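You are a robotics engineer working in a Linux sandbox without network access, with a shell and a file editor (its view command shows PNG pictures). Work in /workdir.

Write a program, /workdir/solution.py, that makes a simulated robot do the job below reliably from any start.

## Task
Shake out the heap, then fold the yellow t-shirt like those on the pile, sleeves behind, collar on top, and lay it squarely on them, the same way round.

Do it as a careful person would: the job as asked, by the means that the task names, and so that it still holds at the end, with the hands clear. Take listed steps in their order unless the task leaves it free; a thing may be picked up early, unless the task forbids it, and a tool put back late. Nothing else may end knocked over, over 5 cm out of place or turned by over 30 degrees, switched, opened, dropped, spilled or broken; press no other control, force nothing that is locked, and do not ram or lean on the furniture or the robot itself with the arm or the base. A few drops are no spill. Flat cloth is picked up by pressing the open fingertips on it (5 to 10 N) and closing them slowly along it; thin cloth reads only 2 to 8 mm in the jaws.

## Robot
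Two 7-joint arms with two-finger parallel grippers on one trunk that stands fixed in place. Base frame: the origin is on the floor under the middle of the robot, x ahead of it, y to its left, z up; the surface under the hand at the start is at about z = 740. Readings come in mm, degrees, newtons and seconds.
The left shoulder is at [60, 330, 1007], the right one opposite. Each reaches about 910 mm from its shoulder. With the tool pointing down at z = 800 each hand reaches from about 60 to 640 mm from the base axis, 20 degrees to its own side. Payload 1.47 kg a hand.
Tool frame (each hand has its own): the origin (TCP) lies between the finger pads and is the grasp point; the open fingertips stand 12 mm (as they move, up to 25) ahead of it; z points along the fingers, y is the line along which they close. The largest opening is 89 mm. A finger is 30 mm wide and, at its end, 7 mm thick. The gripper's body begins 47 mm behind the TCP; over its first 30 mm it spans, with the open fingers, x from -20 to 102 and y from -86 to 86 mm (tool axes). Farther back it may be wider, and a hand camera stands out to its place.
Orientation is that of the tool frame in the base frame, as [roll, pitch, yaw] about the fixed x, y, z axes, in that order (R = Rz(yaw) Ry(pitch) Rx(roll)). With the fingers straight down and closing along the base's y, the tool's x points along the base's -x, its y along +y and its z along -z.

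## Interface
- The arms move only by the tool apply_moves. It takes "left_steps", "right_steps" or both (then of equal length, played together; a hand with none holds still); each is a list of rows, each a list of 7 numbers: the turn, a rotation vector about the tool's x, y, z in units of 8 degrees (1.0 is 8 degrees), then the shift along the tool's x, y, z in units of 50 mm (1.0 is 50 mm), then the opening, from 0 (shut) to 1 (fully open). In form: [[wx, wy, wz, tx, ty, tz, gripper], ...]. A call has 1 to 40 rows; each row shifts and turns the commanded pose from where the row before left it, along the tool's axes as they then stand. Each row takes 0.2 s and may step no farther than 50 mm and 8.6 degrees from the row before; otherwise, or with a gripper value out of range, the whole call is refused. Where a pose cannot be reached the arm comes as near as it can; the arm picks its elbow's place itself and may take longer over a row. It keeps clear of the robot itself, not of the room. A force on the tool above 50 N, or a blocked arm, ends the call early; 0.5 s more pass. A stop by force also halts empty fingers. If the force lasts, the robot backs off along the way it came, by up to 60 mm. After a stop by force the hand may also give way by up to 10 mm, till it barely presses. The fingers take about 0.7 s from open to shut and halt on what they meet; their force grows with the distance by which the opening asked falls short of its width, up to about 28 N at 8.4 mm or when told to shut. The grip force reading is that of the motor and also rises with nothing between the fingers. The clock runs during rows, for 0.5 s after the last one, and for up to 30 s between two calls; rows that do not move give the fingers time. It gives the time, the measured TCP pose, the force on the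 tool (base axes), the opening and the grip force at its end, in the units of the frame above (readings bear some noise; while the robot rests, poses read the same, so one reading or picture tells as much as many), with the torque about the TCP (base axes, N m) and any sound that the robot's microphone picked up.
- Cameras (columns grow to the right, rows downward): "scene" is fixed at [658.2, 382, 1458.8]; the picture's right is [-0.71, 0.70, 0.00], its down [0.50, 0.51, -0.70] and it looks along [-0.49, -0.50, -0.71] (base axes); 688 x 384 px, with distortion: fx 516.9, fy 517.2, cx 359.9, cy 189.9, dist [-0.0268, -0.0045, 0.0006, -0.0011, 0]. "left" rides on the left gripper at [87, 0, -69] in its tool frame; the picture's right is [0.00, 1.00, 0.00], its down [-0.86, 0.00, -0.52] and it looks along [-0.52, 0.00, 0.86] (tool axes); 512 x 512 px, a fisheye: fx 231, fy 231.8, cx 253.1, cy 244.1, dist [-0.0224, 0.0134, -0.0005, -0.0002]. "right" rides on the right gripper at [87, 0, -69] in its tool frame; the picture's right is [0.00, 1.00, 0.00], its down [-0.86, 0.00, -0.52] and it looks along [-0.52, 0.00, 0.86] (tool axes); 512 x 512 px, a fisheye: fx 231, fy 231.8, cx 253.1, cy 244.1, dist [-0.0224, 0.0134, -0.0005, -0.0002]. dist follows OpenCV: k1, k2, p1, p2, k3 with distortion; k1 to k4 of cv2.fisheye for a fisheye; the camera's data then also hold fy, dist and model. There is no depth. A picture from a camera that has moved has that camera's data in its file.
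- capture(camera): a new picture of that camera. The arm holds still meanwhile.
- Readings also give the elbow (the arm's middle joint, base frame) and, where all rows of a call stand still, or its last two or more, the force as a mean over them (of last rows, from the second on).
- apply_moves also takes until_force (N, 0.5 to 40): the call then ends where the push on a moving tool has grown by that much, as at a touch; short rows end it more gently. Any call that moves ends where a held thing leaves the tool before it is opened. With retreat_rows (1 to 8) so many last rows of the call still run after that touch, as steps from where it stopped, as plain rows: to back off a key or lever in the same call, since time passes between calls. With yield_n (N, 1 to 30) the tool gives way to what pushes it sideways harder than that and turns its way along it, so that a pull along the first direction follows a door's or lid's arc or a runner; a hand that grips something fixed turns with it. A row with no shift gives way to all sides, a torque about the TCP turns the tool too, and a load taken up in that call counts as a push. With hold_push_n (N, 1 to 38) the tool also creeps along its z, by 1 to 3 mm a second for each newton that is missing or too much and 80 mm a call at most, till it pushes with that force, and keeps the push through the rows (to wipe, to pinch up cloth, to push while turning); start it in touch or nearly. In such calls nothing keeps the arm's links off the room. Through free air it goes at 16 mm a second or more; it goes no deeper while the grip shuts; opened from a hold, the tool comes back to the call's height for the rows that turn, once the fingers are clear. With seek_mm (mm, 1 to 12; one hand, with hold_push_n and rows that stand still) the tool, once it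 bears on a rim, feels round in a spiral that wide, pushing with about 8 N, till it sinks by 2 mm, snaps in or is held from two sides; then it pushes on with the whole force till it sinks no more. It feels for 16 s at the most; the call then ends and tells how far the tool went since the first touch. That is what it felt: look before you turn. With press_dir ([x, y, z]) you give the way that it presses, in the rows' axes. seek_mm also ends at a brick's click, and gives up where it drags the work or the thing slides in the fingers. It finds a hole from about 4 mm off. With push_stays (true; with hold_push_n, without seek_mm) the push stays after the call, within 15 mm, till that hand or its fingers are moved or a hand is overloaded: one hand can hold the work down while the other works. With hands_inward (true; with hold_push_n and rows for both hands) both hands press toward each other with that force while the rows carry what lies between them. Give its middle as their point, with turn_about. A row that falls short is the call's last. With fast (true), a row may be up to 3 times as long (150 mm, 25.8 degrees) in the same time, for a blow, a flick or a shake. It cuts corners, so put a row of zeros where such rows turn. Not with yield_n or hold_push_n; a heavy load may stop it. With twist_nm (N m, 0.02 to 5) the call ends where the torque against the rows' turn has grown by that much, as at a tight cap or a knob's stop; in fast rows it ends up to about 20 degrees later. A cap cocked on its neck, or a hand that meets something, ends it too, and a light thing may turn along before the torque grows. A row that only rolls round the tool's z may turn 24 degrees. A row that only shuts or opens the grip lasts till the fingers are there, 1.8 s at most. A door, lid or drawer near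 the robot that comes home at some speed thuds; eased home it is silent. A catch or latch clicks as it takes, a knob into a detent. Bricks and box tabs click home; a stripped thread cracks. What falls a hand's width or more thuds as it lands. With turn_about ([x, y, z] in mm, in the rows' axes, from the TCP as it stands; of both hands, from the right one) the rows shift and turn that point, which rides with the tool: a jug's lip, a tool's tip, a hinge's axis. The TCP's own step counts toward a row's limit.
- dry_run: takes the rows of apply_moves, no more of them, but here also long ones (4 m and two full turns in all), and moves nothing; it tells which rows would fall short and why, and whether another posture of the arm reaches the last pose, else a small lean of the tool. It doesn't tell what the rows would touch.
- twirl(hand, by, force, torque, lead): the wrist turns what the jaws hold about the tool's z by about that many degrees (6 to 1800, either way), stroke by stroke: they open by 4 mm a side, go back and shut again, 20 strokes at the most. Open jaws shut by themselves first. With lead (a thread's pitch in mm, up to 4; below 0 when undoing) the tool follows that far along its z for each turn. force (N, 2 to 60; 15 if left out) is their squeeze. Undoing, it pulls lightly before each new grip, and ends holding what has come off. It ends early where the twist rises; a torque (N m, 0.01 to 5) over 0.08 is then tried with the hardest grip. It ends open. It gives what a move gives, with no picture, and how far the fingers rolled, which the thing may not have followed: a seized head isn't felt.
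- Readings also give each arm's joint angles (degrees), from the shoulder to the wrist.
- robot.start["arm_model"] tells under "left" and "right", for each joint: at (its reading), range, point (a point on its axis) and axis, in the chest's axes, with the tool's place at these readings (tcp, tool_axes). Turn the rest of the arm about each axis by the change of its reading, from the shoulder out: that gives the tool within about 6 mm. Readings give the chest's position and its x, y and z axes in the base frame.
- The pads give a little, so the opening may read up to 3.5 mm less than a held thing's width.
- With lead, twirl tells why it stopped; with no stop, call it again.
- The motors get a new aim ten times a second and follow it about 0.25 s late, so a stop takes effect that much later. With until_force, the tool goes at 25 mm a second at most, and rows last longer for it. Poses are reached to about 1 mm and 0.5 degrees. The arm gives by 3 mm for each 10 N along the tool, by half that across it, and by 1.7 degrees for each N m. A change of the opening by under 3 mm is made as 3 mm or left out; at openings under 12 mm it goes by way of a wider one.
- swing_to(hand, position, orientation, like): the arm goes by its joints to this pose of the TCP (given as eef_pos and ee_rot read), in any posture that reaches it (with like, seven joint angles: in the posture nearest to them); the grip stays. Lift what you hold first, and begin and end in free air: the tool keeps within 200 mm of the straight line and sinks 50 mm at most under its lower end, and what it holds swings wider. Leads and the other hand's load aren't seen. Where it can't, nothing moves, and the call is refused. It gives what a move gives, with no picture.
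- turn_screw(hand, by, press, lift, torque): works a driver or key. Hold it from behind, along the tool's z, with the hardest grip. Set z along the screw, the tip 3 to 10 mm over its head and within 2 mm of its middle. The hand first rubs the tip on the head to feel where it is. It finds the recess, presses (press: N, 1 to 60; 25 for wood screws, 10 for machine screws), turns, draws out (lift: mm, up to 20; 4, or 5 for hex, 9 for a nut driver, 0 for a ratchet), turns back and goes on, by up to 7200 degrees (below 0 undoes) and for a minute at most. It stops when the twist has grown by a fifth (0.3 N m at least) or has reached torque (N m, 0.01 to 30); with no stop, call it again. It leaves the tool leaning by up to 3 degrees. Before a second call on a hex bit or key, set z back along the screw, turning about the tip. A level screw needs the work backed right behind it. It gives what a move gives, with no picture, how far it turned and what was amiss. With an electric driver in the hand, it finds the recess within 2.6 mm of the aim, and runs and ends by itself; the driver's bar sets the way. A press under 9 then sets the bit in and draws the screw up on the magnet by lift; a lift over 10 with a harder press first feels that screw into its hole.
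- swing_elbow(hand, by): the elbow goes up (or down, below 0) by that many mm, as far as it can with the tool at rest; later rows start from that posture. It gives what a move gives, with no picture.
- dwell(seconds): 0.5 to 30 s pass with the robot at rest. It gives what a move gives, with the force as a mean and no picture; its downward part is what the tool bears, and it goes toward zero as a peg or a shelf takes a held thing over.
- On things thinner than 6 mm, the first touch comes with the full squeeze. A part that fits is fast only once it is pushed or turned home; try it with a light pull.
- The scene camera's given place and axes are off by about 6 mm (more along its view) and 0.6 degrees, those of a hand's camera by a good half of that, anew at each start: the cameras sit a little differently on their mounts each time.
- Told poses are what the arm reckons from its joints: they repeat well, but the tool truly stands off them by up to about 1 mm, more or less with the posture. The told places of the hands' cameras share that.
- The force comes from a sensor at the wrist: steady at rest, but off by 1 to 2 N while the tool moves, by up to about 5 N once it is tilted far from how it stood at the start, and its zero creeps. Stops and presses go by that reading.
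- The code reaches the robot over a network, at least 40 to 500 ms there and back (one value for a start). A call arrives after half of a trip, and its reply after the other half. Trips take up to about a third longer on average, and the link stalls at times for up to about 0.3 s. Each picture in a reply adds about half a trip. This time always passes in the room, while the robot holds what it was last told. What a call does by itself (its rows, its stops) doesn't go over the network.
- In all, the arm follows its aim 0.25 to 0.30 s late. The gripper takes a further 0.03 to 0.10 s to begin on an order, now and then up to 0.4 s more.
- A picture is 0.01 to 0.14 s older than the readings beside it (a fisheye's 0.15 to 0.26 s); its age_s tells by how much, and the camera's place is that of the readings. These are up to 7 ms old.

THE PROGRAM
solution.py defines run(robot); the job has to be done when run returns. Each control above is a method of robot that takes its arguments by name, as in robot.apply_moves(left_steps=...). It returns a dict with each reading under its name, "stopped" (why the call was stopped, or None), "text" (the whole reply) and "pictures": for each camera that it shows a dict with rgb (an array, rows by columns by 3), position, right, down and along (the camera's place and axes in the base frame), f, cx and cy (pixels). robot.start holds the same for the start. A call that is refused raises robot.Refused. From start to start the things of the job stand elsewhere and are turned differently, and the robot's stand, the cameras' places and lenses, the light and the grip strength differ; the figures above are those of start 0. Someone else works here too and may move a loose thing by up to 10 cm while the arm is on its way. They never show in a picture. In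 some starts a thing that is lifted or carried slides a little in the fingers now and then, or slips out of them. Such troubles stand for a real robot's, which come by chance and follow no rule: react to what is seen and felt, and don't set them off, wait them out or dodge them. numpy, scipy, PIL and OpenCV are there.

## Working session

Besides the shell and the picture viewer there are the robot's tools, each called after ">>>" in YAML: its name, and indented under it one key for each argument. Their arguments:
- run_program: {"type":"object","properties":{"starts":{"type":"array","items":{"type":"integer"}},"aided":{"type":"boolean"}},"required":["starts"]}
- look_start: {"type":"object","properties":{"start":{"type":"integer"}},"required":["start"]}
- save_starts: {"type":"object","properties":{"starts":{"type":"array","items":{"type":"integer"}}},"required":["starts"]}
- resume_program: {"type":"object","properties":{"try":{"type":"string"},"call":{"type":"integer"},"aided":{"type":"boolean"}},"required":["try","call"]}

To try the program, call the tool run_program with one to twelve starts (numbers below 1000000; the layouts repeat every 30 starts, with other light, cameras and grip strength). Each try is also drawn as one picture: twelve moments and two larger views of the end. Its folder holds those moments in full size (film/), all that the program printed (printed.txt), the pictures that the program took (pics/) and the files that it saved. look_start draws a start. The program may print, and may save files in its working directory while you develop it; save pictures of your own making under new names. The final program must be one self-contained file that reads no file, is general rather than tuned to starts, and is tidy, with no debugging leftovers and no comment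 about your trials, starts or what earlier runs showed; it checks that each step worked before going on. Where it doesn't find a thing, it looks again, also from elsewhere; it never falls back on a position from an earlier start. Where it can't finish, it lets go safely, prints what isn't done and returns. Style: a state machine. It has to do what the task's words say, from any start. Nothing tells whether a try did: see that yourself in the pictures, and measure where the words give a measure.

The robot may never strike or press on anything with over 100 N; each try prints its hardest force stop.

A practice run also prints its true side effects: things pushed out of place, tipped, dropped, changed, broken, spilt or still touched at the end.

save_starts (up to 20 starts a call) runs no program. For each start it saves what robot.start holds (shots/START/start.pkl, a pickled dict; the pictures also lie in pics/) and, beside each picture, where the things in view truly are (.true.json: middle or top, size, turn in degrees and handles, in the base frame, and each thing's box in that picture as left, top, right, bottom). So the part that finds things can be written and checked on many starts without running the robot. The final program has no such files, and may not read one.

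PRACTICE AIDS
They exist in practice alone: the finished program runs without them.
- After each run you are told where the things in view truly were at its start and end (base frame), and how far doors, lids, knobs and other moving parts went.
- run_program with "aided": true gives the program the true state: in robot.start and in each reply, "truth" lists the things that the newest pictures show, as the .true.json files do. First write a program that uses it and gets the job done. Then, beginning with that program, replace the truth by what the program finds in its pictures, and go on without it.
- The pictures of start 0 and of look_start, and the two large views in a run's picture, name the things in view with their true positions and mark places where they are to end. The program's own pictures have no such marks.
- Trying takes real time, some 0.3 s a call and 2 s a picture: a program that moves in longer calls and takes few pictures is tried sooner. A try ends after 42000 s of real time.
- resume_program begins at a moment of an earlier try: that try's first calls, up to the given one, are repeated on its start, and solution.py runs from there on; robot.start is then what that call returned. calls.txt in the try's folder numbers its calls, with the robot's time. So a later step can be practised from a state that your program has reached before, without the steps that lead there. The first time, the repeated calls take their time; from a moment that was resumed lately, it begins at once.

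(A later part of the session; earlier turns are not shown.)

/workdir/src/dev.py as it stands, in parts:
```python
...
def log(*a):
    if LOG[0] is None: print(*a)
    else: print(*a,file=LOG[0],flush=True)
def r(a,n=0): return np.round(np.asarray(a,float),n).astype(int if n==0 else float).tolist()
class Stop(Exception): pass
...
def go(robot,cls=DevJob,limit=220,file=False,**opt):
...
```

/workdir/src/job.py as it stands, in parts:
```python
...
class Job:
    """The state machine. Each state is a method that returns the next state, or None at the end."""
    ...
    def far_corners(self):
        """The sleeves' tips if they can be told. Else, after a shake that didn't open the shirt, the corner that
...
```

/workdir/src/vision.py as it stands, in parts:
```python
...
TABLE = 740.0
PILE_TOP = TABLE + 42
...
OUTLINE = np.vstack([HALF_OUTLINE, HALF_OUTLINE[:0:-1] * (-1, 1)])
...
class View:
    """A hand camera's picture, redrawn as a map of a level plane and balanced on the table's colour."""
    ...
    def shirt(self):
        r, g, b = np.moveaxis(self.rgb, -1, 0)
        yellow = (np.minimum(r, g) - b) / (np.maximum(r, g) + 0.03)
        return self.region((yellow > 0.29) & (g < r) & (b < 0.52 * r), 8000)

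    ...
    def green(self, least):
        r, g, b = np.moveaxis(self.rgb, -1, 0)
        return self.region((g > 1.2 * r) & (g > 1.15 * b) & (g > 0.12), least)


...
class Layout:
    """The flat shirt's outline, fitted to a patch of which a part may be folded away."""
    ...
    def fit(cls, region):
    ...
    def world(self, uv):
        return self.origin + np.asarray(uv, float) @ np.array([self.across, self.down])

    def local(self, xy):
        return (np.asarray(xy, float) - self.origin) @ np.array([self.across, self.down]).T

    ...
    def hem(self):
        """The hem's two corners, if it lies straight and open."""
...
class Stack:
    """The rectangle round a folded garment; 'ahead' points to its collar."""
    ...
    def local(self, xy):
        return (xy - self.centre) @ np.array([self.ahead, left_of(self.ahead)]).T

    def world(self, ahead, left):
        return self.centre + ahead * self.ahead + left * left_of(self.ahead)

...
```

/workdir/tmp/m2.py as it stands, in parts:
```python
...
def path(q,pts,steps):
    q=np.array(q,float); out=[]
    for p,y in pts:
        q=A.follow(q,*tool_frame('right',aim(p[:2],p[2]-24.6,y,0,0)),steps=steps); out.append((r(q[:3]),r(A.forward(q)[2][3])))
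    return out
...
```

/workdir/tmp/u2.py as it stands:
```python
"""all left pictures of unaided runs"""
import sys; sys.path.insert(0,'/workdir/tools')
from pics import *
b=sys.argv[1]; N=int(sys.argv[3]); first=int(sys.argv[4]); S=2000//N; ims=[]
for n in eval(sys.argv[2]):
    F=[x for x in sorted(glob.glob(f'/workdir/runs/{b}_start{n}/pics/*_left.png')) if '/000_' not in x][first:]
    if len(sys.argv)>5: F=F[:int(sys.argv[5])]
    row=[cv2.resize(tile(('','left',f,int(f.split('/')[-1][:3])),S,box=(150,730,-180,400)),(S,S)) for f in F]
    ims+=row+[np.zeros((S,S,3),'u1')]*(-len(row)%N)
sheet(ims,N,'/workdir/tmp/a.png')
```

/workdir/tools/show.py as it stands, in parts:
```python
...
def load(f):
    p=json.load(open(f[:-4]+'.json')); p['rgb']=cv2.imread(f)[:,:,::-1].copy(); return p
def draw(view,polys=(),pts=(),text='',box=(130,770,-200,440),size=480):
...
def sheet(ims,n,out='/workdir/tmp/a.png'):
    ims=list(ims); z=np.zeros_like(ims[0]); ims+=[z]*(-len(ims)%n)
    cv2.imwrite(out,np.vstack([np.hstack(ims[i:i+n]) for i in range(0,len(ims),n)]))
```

View /workdir/tmp/v.png

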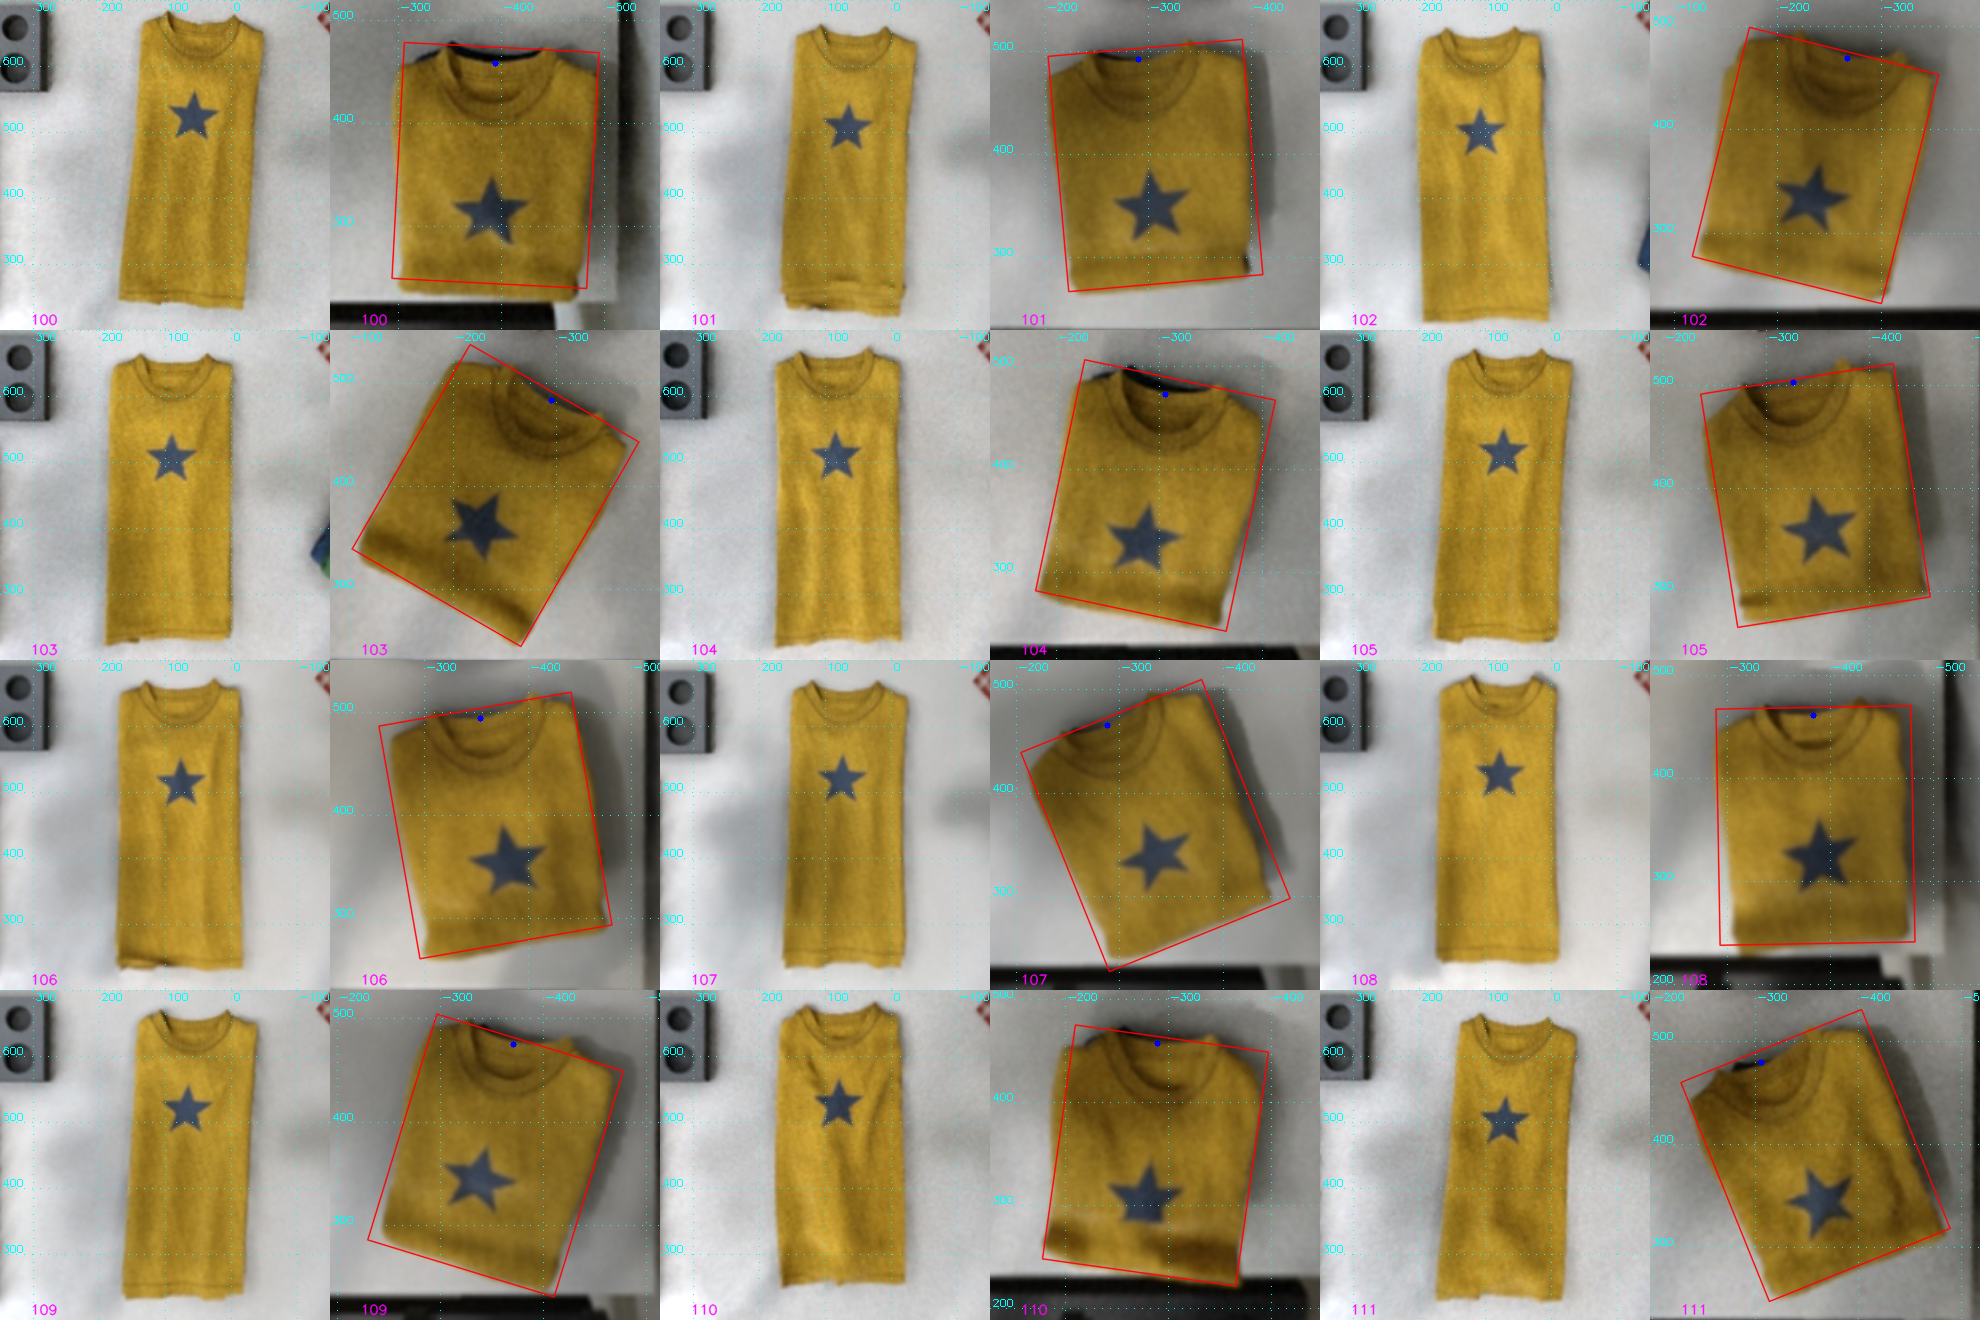

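View /workdir/tmp/a.png

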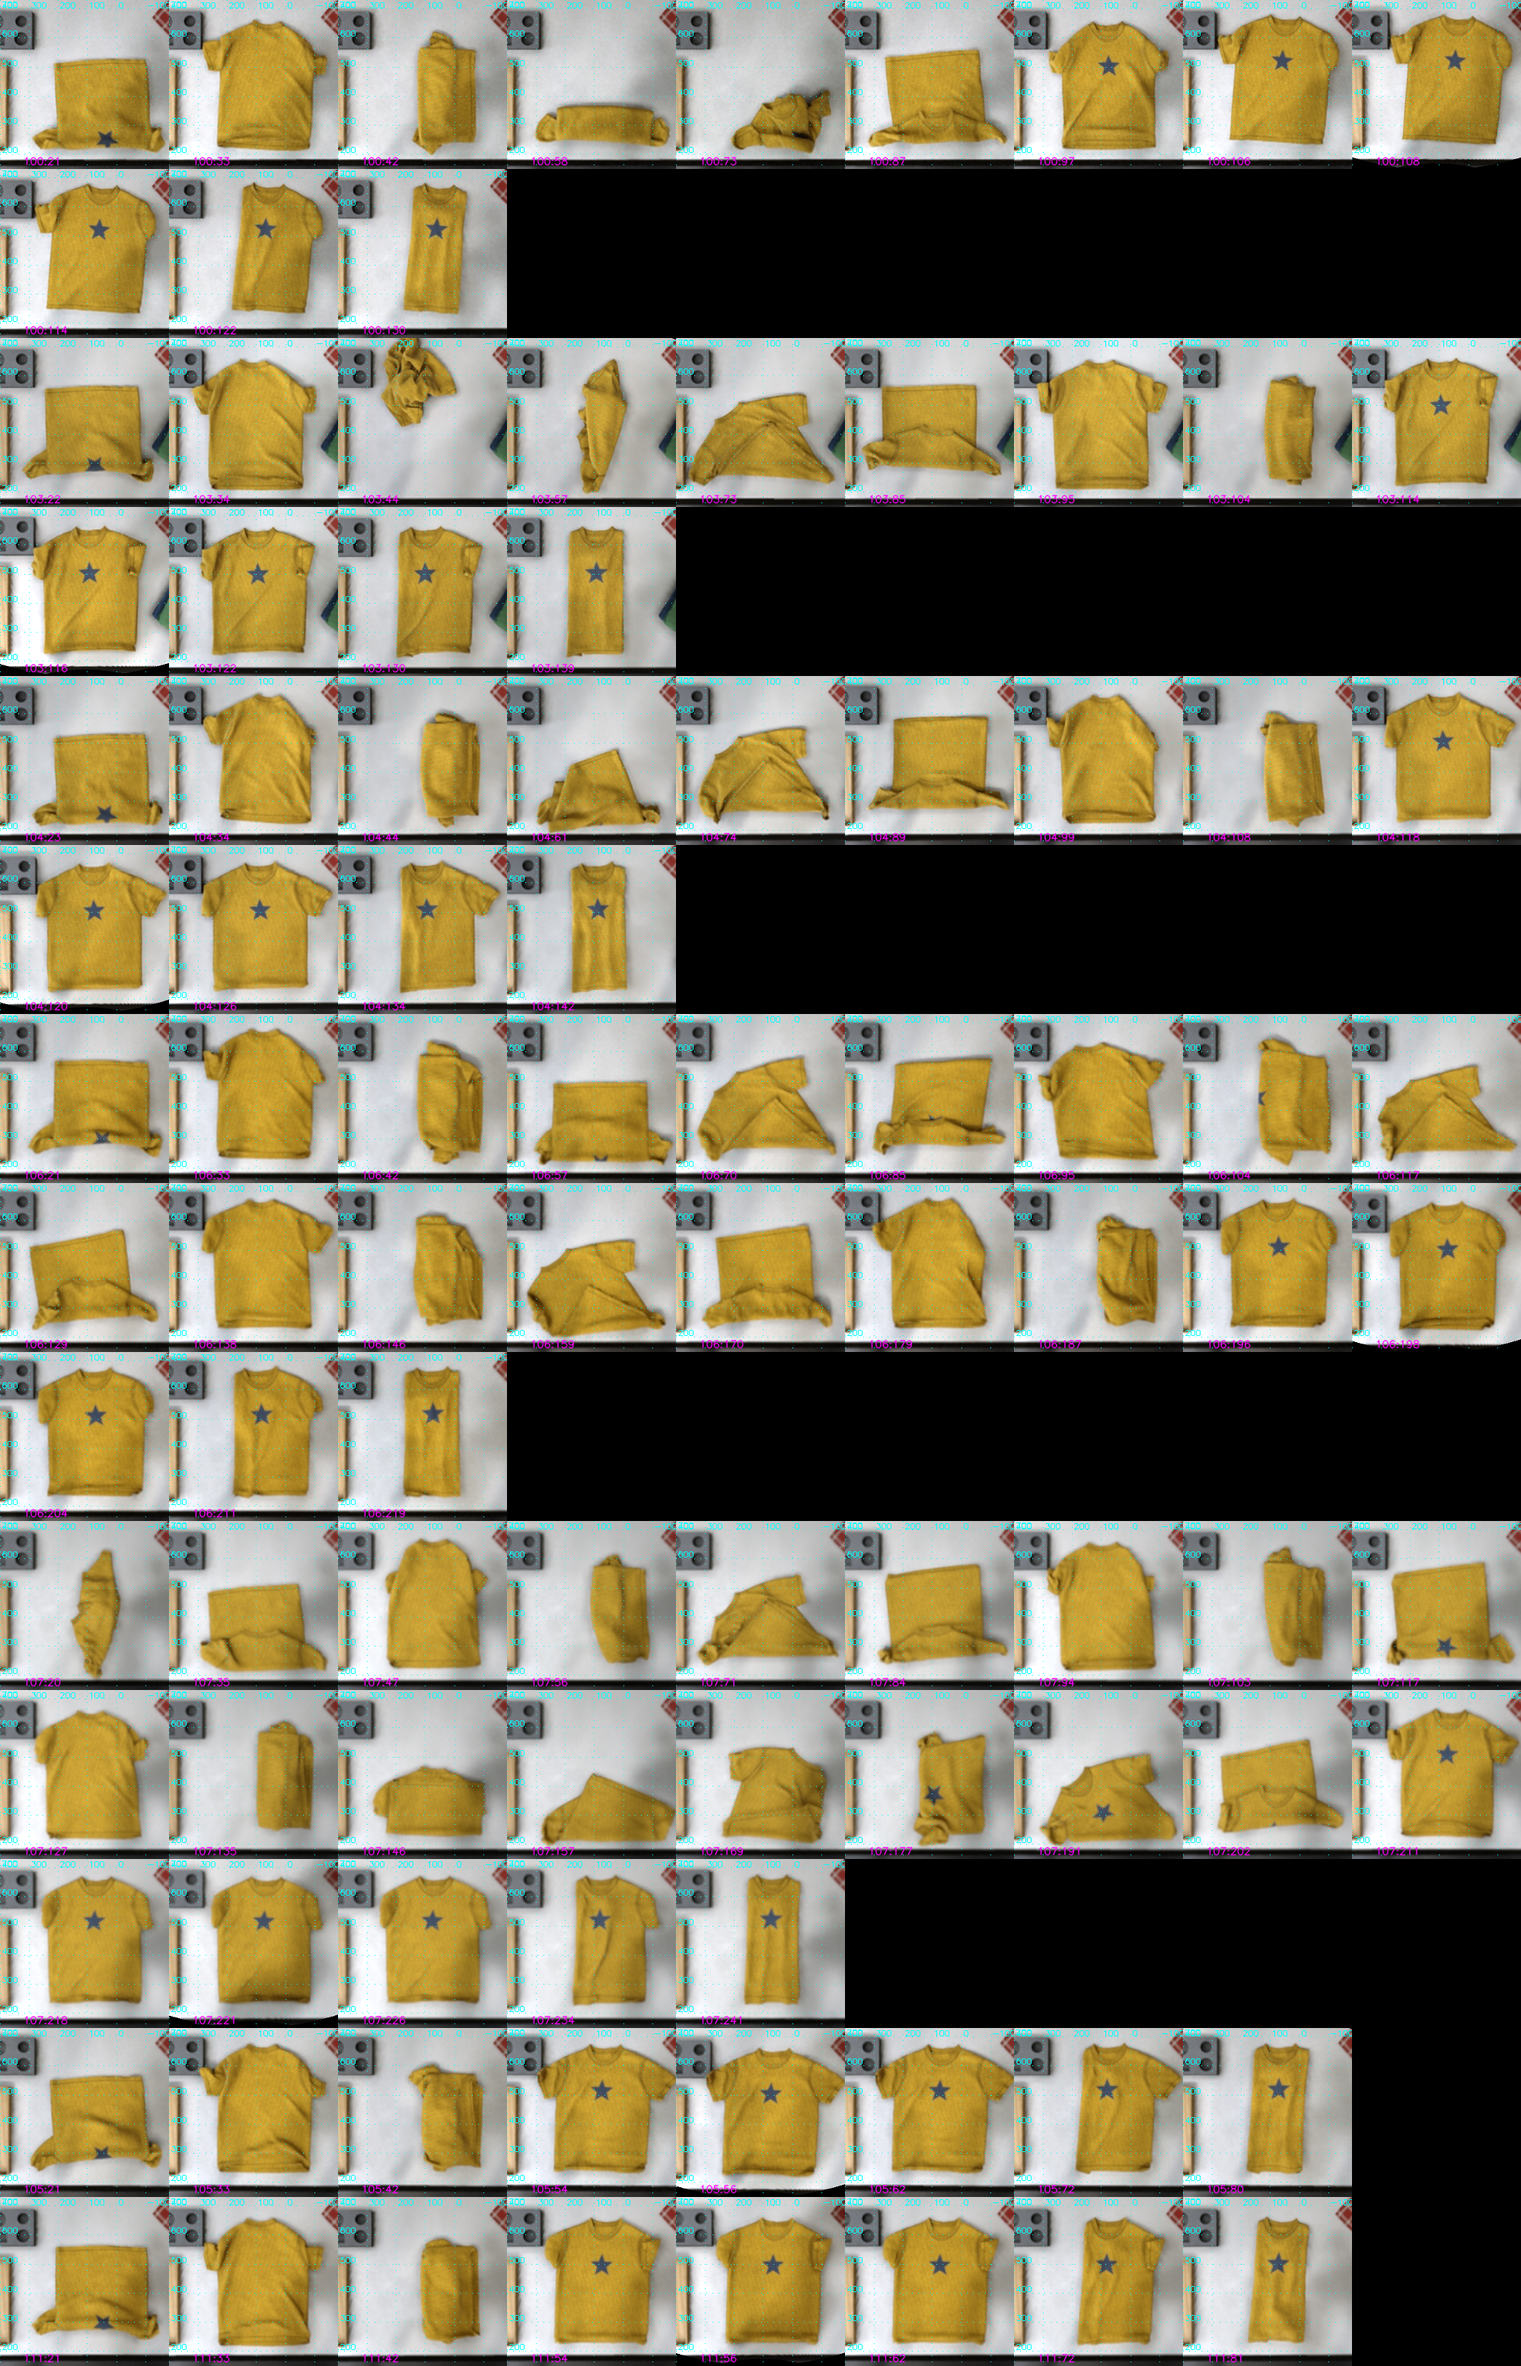

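```bash
cd /workdir; sed -n '24,50p' runs/019_start103/calls.txt | tr '\n' ';'; echo; sed -n '5,22p' runs/019_start107/calls.txt | tr '\n' ';'; echo; cat tmp/m7.py; cat > tmp/m10.py <<'E'
"""shake_out on a real picture"""
import sys,io,contextlib,re,glob; sys.path.insert(0,'tools'); sys.path.insert(0,'.')
from mock import *
class M(Mock):
    def capture(s,camera):
        d=super().capture(camera)
        if camera=='left': d['pictures'][camera]=load(s.file)
        return d
class J(DevJob):
    def recover(s): raise Stop()
    def shake_out(s):
        log('corners',r(s.far_corners()),s.held_by_sleeves); Job.shake_out(s); raise Stop()
if __name__=='__main__':
    m=M(int(sys.argv[1])%30); m.file=glob.glob('runs/%s_start%s/pics/%s_left.png'%(sys.argv[3],sys.argv[1],sys.argv[2]))[0]; go(m,J,snap=0)
E
ls runs/019_start107/pics | head -12; python tmp/m10.py 107 007 019 | tail -12 | cut -c1-170;  python tmp/m10.py 103 044 019 | tail -12 | cut -c1-170
```

```text
24 60.9 s swing_to;25 61.1 s capture;26 63.8 s apply_moves;27 66.1 s apply_moves;28 69.5 s apply_moves;29 71.0 s apply_moves;30 72.3 s apply_moves;31 74.5 s apply_moves;32 76.4 s swing_to;33 76.5 s capture;34 81.0 s apply_moves;35 83.2 s apply_moves;36 87.1 s apply_moves;37 89.2 s apply_moves;38 93.2 s apply_moves;39 99.1 s apply_moves;40 100.3 s apply_moves;41 102.8 s apply_moves;42 103.0 s capture;43 106.4 s apply_moves;44 108.7 s apply_moves;45 112.0 s apply_moves;46 112.8 s apply_moves;47 115.5 s apply_moves;48 118.5 s apply_moves;49 124.1 s apply_moves;50 125.7 s apply_moves;
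5 10.7 s apply_moves;6 10.8 s capture;7 13.8 s apply_moves;8 16.0 s apply_moves;9 19.6 s apply_moves;10 21.1 s apply_moves;11 25.2 s apply_moves;12 31.9 s apply_moves;13 33.1 s apply_moves;14 34.9 s apply_moves;15 34.9 s capture;16 38.1 s apply_moves;17 40.4 s apply_moves;18 43.6 s apply_moves;19 45.6 s apply_moves;20 48.2 s apply_moves;21 50.4 s apply_moves;22 56.1 s apply_moves;
"""random heaps in the mock: can shake_out take them?"""
import sys,io,contextlib,re; sys.path.insert(0,'tools'); sys.path.insert(0,'.')
from mock import *
rng=np.random.default_rng(int(sys.argv[1]))
for k in range(int(sys.argv[2])):
    while 1:
        a=np.array([rng.uniform(240,660),rng.uniform(-130,300)]); b=np.array([rng.uniform(240,660),rng.uniform(-130,300)])
        if 230<np.linalg.norm(a-b)<520: break
    nrm=left_of(unit(b-a)); f=rng.uniform(.25,.75); m=a+f*(b-a)
    P=np.array([a,m+rng.uniform(20,110)*nrm,b,m-rng.uniform(20,110)*nrm])
    M=Mock(3); M.heap=lambda:P
    lim=[]
    class K(DevJob):
        def survey(s):
            if 'so' in s.states: raise Stop()
            return super().survey()
    real=M.reply
    def rep():
        lim.append([M.q['left'][6],M.q['right'][6]]); return real()
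    M.reply=rep
    with contextlib.redirect_stdout(io.StringIO()) as f: go(M,K,limit=400,snap=0,fails=0)
    t=f.getvalue(); ms=np.array([eval(x) for x in re.findall(r' m(\[.*?\])',t)])
    print(r(a),r(b),t.splitlines()[-1][:60],ms.min(0),'j7',r(np.min(lim,0)),r(np.max(lim,0)),*re.findall(r'MARGIN (\[.*?\] rows.*?of \d+)',t)[-1:],*re.findall(r'IK.*',t)[:1],flush=True)
000_left.json
000_left.png
000_right.json
000_right.png
000_scene.json
000_scene.png
005_right.json
005_right.png
007_left.json
007_left.png
020_left.json
020_left.png
5 ap1 t=5.6 l[390,110,1160] F[0] g32.0|r[420,-200,1125] F[0] g32.0 e0 j[1,-18,15] m[194,98]  
6 cap left
   fit 230 area 295 [203, 34, 321] front False hem None [[7, 10, 1, 0], [0, 0, 0, 0]]
== shake_out
corners [[457, -38], [334, 170]] False
7 ap8 t=8.0 l[341,122,768] F[0] g49.0|r[435,4,768] F[0] g49.0 e0 j[18,26,24] m[36,98]  
8 ap8 t=10.4 l[344,101,764] F[0] g3.5|r[425,24,764] F[0] g3.5 e0 j[21,28,24] m[1,159]  
   MARGIN [-16, 136] rows [6, 5] of 8 first [1, 168]
MISHAP the arms have no room for a move
shake_out: the arms have no room for a move
== recover
beg so !the arms have no room ! rec TIME
6 cap left
   fit 337 area 479 [586, 248, 179] front False hem None [[6, 0, 0, 0], [7, 0, 0, 0]]
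== shake_out
corners [[430, 172], [760, 186]] False
7 ap9 t=8.2 l[742,170,768] F[0] g49.0|r[454,169,768] F[0] g49.0 e0 j[34,48,23] m[2,98]  
   MARGIN [-1, 244] rows [8, 0] of 8 first [13, 244]
8 ap8 t=10.6 l[726,155,764] F[0] g3.5|r[476,165,764] F[0] g3.5 e0 j[34,51,23] m[-1,244]  
   MARGIN [-37, 126] rows [3, 9] of 9 first [0, 245]
MISHAP the arms have no room for a move
shake_out: the arms have no room for a move
== recover
beg so !the arms have no room ! rec TIME
```

View /workdir/runs/019_start103/film.png

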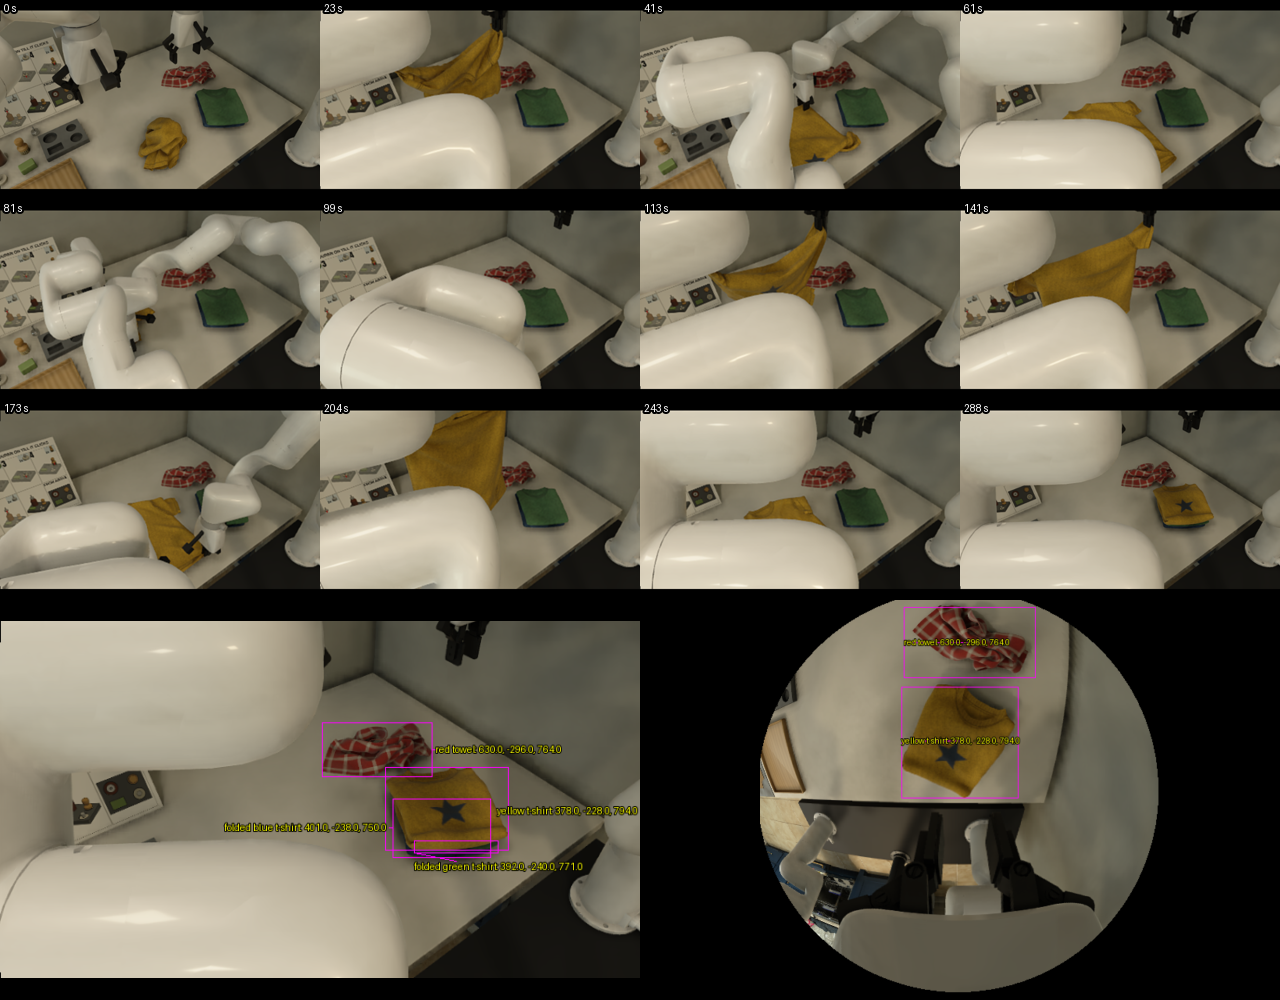

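```bash
cd /workdir; for n in 017_start61 017_start68 017_start78 018_start62 018_start77 018_start84 018_start86; do grep -v "^     T" runs/$n/log.txt | awk '/== survey/{c++} c==1' | sed -n '4,9p' | cut -c1-130; done
cat > tmp/t3.py <<'E'
import sys; sys.path.insert(0,'/workdir/tools')
from pics import *
ims=[]
for n,k in [(100,42),(103,104),(104,44),(104,108),(105,42),(106,42),(106,104),(106,146),(106,187),(107,56),(107,103),(107,135),(107,177),(111,42)]:
    v=View(load('/workdir/runs/019_start%d/pics/%03d_left.png'%(n,k))); R=v.shirt(); L0=Layout.fit(R)
    y=R.points[:,1].min()+8; L=Layout(R,np.array([410,y+420]),180); h=L.hem()
    print(n,k,'fit',round(L0.score),L0.pose.round(),L0.hem() is not None,'prior',round(L.score),L.pose.round(),h and np.round(h).tolist())
    ims.append(np.ascontiguousarray(draw(v,[(L.world(OUTLINE),(255,0,0))],[(p,(0,0,255)) for p in h or []],text='%d:%d'%(n,k),box=(170,670,-150,350),size=380)))
sheet(ims+[ims[0]*0],5,'/workdir/tmp/v.png')
E
python tmp/t3.py
```

```text
   fit 235 area 289 [355, 237, 151] front False hem None [[0, 0, 0, 0], [7, 6, 1, 0]]
== shake_out
7 ap8 t=12.8 l[337,168,769] F[0,0,0] g31.8|r[449,-19,770] F[0,0,0] g31.5 e[218,-264,1251] j[16,26,23] m[102,98]  
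8 ap8 t=15.1 l[346,154,767] F[-1,2,8] g2.4|r[448,-4,768] F[1,-2,7] g2.4 e[221,-258,1247] j[18,27,22] m[75,151]  
9 ap8 t=17.6 l[479,168,1157] F[0,0,0] g2.4|r[482,-18,1155] F[0,0,0] g2.4 e[171,-274,1277] j[16,15,26] m[62,127]  
10 ap15 t=21.2 l[479,240,1156] F[0,0,0] g2.4|r[483,-89,1155] F[0,0,0] g2.4 e[132,-298,1294] j[9,6,23] m[68,116]  
   fit 236 area 289 [258, 150, 283] front False hem None [[7, 8, 2, 0], [0, 0, 0, 0]]
== shake_out
7 ap8 t=13.7 l[339,156,771] F[-1,0,1] g31.6|r[451,-32,770] F[0,0,0] g31.9 e[214,-266,1254] j[16,24,21] m[102,96]  
8 ap8 t=16.1 l[347,143,768] F[-1,1,7] g2.4|r[451,-16,768] F[0,-1,6] g1.6 e[218,-260,1249] j[18,26,21] m[75,149]  
9 ap8 t=18.4 l[481,171,1156] F[-1,0,0] g2.4|r[481,-20,1155] F[0,0,0] g1.6 e[169,-274,1278] j[17,15,25] m[64,126]  
10 ap14 t=21.9 l[481,241,1156] F[-1,0,0] g2.4|r[482,-90,1156] F[0,0,0] g1.9 e[131,-298,1294] j[10,5,21] m[71,116]  
   fit 239 area 290 [246, 146, 287] front False hem None [[7, 8, 1, 0], [0, 0, 0, 0]]
== shake_out
7 ap8 t=14.0 l[330,161,770] F[0,0,0] g32.0|r[445,-30,770] F[0,0,0] g32.0 e[213,-270,1255] j[14,24,24] m[104,95]  
8 ap8 t=16.9 l[339,148,767] F[-1,2,7] g2.6|r[446,-15,766] F[0,-2,7] g2.0 e[220,-263,1249] j[16,26,24] m[78,145]  
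9 ap8 t=19.3 l[478,172,1156] F[0,0,0] g2.6|r[479,-22,1155] F[0,0,0] g2.0 e[168,-277,1279] j[14,14,28] m[68,124]  
10 ap14 t=22.8 l[479,239,1156] F[0,0,0] g2.6|r[479,-88,1156] F[0,0,0] g2.0 e[130,-299,1295] j[7,5,25] m[75,115]  
   fit 224 area 305 [208, 29, 321] front False hem None [[7, 10, 1, 0], [0, 0, 0, 0]]
== shake_out
7 ap8 t=13.3 l[342,147,768] F[-1,0,1] g48.8|r[452,-17,770] F[0,0,1] g48.5 e[219,-263,1250] j[16,26,23] m[82,95]  
8 ap8 t=15.5 l[346,124,768] F[-1,2,8] g4.1|r[443,2,770] F[1,-2,7] g4.4 e[219,-256,1248] j[18,26,23] m[42,152]  
9 ap8 t=17.9 l[478,152,1156] F[0,0,0] g3.7|r[479,-3,1155] F[0,0,0] g3.0 e[176,-265,1273] j[19,17,25] m[29,130]  
10 ap18 t=22.1 l[478,238,1156] F[0,0,0] g3.7|r[479,-89,1155] F[0,0,0] g3.0 e[128,-298,1295] j[10,5,21] m[36,116]  
   fit 230 area 292 [202, 28, 321] front False hem None [[7, 10, 1, 0], [0, 0, 0, 0]]
== shake_out
7 ap8 t=14.5 l[340,143,768] F[0,1,1] g48.2|r[444,-20,769] F[1,-1,3] g49.0 e[213,-262,1253] j[17,25,22] m[79,96]  
8 ap8 t=16.9 l[342,120,769] F[0,2,9] g4.0|r[435,0,770] F[1,-2,8] g3.6 e[213,-255,1251] j[20,25,22] m[41,154]  
9 ap8 t=19.2 l[480,149,1155] F[0,0,-1] g4.0|r[479,0,1155] F[1,0,-1] g3.6 e[177,-263,1272] j[21,17,24] m[25,130]  
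10 ap18 t=23.5 l[480,239,1155] F[0,0,0] g4.0|r[480,-90,1155] F[0,0,0] g3.6 e[129,-298,1295] j[12,5,20] m[31,117]  
   fit 238 area 286 [252, 156, 284] front False hem None [[7, 8, 1, 0], [0, 0, 0, 0]]
== shake_out
7 ap8 t=15.4 l[338,153,769] F[-1,1,3] g49.2|r[446,-13,768] F[0,-1,1] g48.5 e[218,-260,1250] j[18,26,22] m[79,96]  
8 ap8 t=18.0 l[350,134,770] F[-1,2,9] g3.7|r[445,9,768] F[0,-2,8] g3.7 e[222,-250,1244] j[20,28,22] m[38,155]  
9 ap8 t=20.6 l[480,155,1155] F[0,0,0] g3.3|r[479,-4,1155] F[0,0,0] g3.7 e[175,-267,1274] j[19,17,25] m[30,132]  
10 ap18 t=25.1 l[480,241,1155] F[0,0,0] g3.3|r[479,-90,1154] F[0,0,0] g3.7 e[126,-299,1295] j[10,4,21] m[38,116]  
   fit 237 area 296 [84, 210, 258] front False hem None [[0, 0, 7, 8], [0, 0, 0, 0]]
== shake_out
7 ap8 t=13.3 l[336,150,768] F[0,0,0] g49.3|r[444,-12,768] F[0,-1,3] g48.7 e[217,-260,1250] j[17,26,23] m[79,98]  
8 ap8 t=15.6 l[341,128,768] F[-1,2,9] g3.7|r[434,8,769] F[1,-1,9] g5.9 e[217,-252,1248] j[20,26,23] m[40,154]  
9 ap8 t=17.9 l[478,172,1155] F[0,0,-1] g3.1|r[480,20,1154] F[0,0,-1] g5.9 e[189,-252,1263] j[23,21,25] m[25,134]  
10 ap18 t=22.2 l[478,260,1156] F[0,0,0] g3.1|r[480,-67,1155] F[0,0,0] g5.9 e[139,-292,1291] j[13,7,22] m[32,123]  
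100 42 fit 321 [195.  96. 270.] False prior 223 [401. 352. 181.] [[247.0, -62.0], [556.0, -66.0]]
103 104 fit 384 [424. 377. 178.] True prior 384 [424. 377. 178.] [[253.0, -34.0], [559.0, -50.0]]
104 44 fit 360 [339. 122. 196.] False prior 255 [421. 339. 179.] None
104 108 fit 342 [373. 349. 186.] True prior 342 [373. 349. 186.] [[263.0, -80.0], [564.0, -53.0]]
105 42 fit 448 [427. 330. 177.] True prior 448 [427. 330. 177.] [[258.0, -83.0], [565.0, -68.0]]
106 42 fit 392 [367. 138. 193.] False prior -7 [434. 328. 178.] None
106 104 fit 371 [210.  -5. 266.] False prior 153 [413. 322. 182.] [[258.0, -98.0], [578.0, -83.0]]
106 146 fit 358 [512. -70.  28.] False prior 249 [418. 328. 181.] None
106 187 fit 340 [418. 333. 179.] True prior 339 [417. 333. 179.] [[256.0, -77.0], [564.0, -69.0]]
107 56 fit 366 [333. 105. 202.] False prior 360 [394. 342. 183.] [[262.0, -79.0], [560.0, -69.0]]
107 103 fit 312 [214. -62. 273.] False prior 178 [427. 342. 178.] [[260.0, -69.0], [556.0, -80.0]]
107 135 fit 409 [ 418. -324.   -1.] True prior 397 [432. 332. 178.] None
107 177 fit 352 [145. -26. 271.] False prior 349 [404. 349. 180.] [[245.0, -64.0], [569.0, -75.0]]
111 42 fit 443 [401. 341. 181.] True prior 443 [402. 341. 181.] [[263.0, -80.0], [556.0, -68.0]]
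```

View /workdir/tmp/v.png

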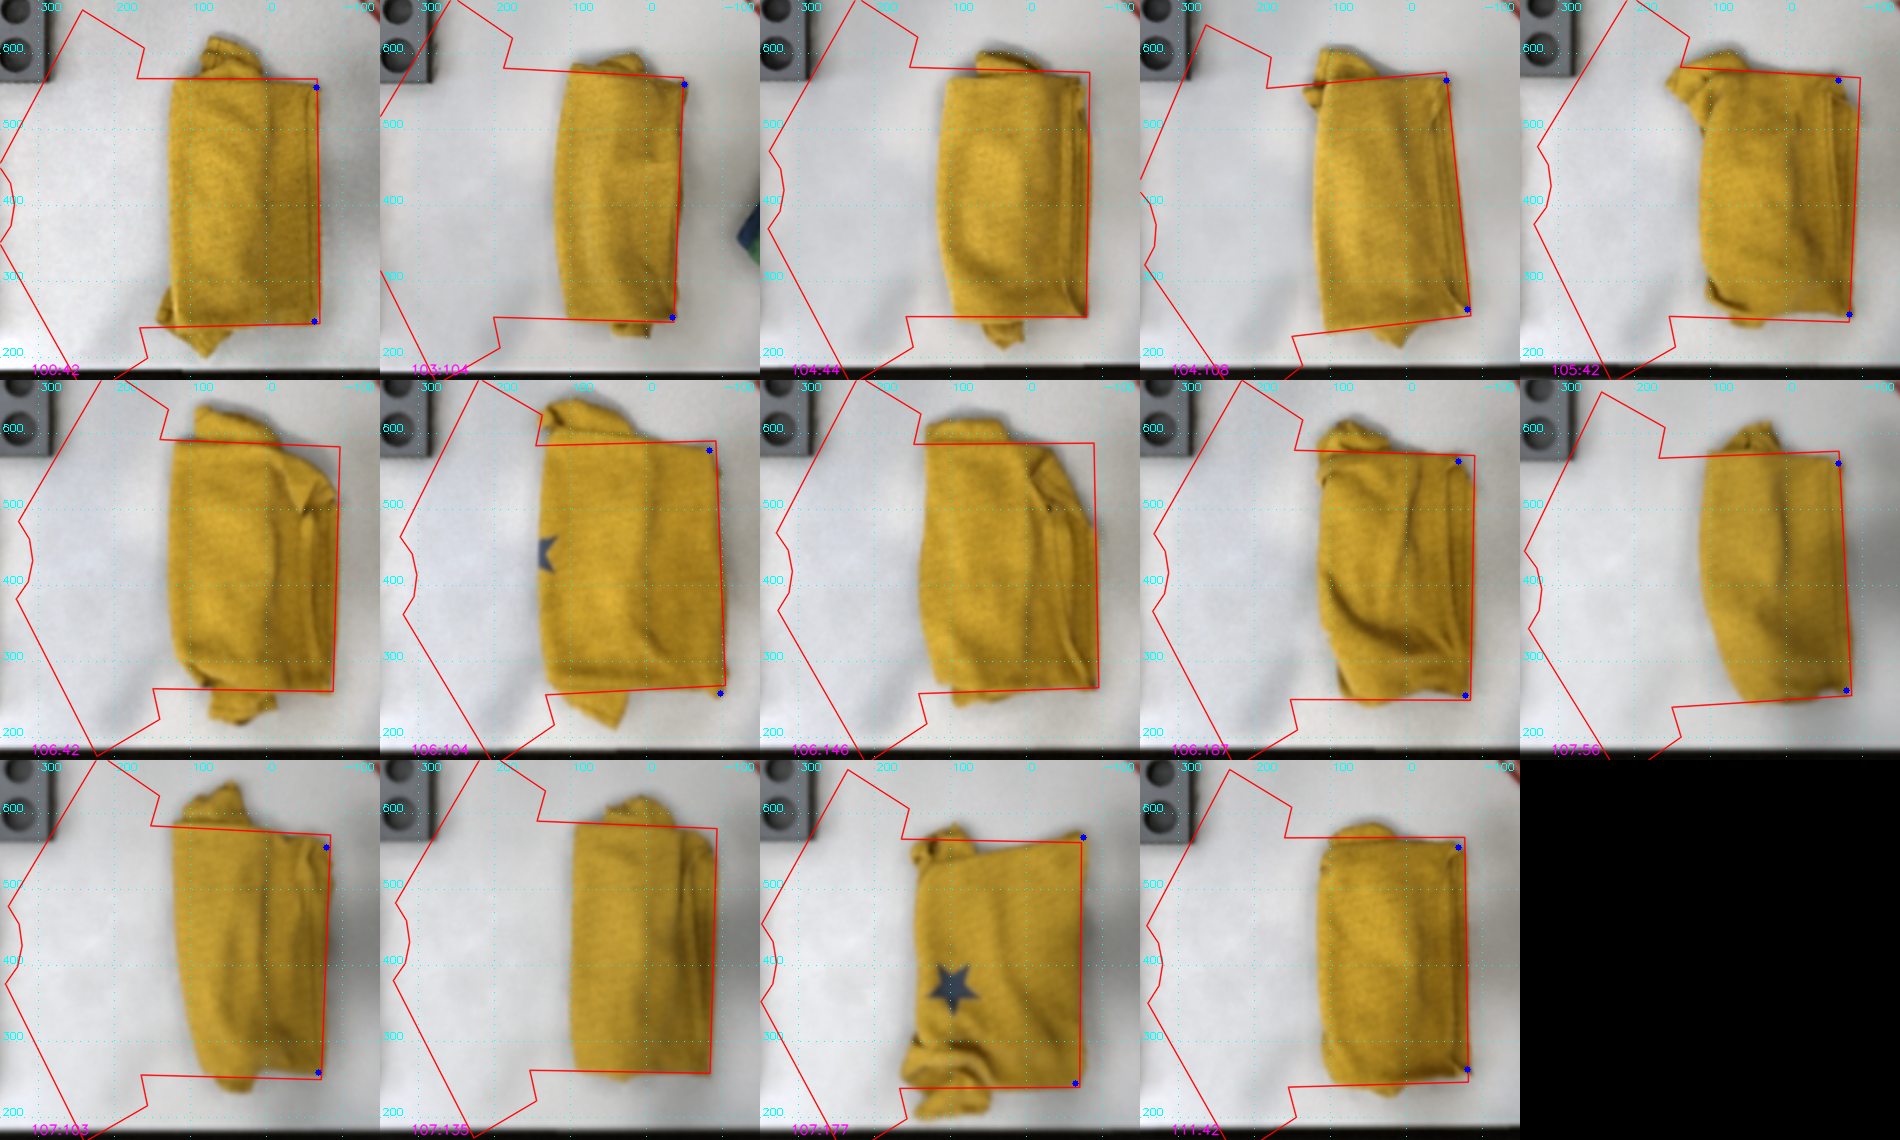

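```bash
cd /workdir; cat > tmp/w1.py <<'E'
import sys; sys.path.insert(0,'/workdir/tools')
from pics import *
for b in sys.argv[1].split(','):
  A=[]
  for run in sorted(glob.glob(f'/workdir/runs/{b}_start*')):
    F=[x for x in sorted(glob.glob(run+'/pics/*_right.png')) if '/000_' not in x]
    if len(F)<5: continue
    y=View(load(F[-1]),PILE_TOP+20).shirt(); g=View(load(F[-3]),PILE_TOP-12).green(20000)
    if not y or not g: continue
    P=Stack(g); R=View(load(F[-2]),TABLE+6).shirt(); K=Stack(R,np.array([1,0]))
    def W(K,R,vs):
        e=K.local(R.edge); top=e[:,0].max(); return [np.ptp(e[np.abs(top-e[:,0]-v)<6][:,1])+2 for v in vs]
    A.append([int(run.split('start')[-1]),P.width,*W(K,R,(50,130,230,380)),*W(P,y,(50,90,130,200)),np.ptp(P.local(y.edge)[:,1])+2])
  A=np.array(A); print(b,'pile | strip 50 130 230 380 | packet 50 90 130 200 max'); print(A.round().astype(int)); print(A.mean(0).round(),A.std(0).round(1))
E
python tmp/w1.py 018,019; python tmp/u2.py 019 "(110,102,101,108,109)" 7 1
```

```text
018 pile | strip 50 130 230 380 | packet 50 90 130 200 max
[[ 62 185 188 190 188 192 204 205 199 182 207]
 [ 64 184 192 192 194 194 199 202 200 190 204]
 [ 70 182 184 176 180 186 206 202 196 180 207]
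 [ 77 183 186 180 182 184 199 198 189 178 201]
 [ 81 184 188 188 184 190 197 199 193 182 202]
 [ 84 181 182 186 181 180 215 214 203 183 218]
 [ 86 181 176 176 178 188 196 200 192 184 201]
 [ 87 176 174 170 176 182 191 191 183 173 193]]
[ 76. 182. 184. 182. 183. 187. 201. 201. 194. 182. 204.] [9.3 2.7 5.9 7.4 5.5 4.7 6.7 6.1 6.2 4.6 6.5]
019 pile | strip 50 130 230 380 | packet 50 90 130 200 max
[[100 184 185 180 183 189 202 200 189 178 203]
 [101 181 182 177 182 186 197 193 187 179 199]
 [102 183 184 188 190 191 204 205 198 189 208]
 [103 181 182 184 185 188 196 202 196 189 203]
 [104 183 186 180 182 186 192 193 187 177 195]
 [105 183 187 183 180 189 196 200 193 181 200]
 [106 183 184 182 180 188 192 195 191 178 196]
 [107 180 174 170 172 182 192 188 180 168 193]
 [108 181 176 171 176 184 184 186 176 170 188]
 [109 181 182 178 179 182 197 195 191 176 198]
 [110 180 180 188 192 188 203 204 195 187 214]
 [111 183 178 177 179 191 193 196 186 179 196]]
[106. 182. 182. 180. 182. 187. 196. 196. 189. 179. 199.] [3.5 1.4 3.8 5.6 5.3 2.9 5.3 5.6 5.9 6.4 6.6]
```

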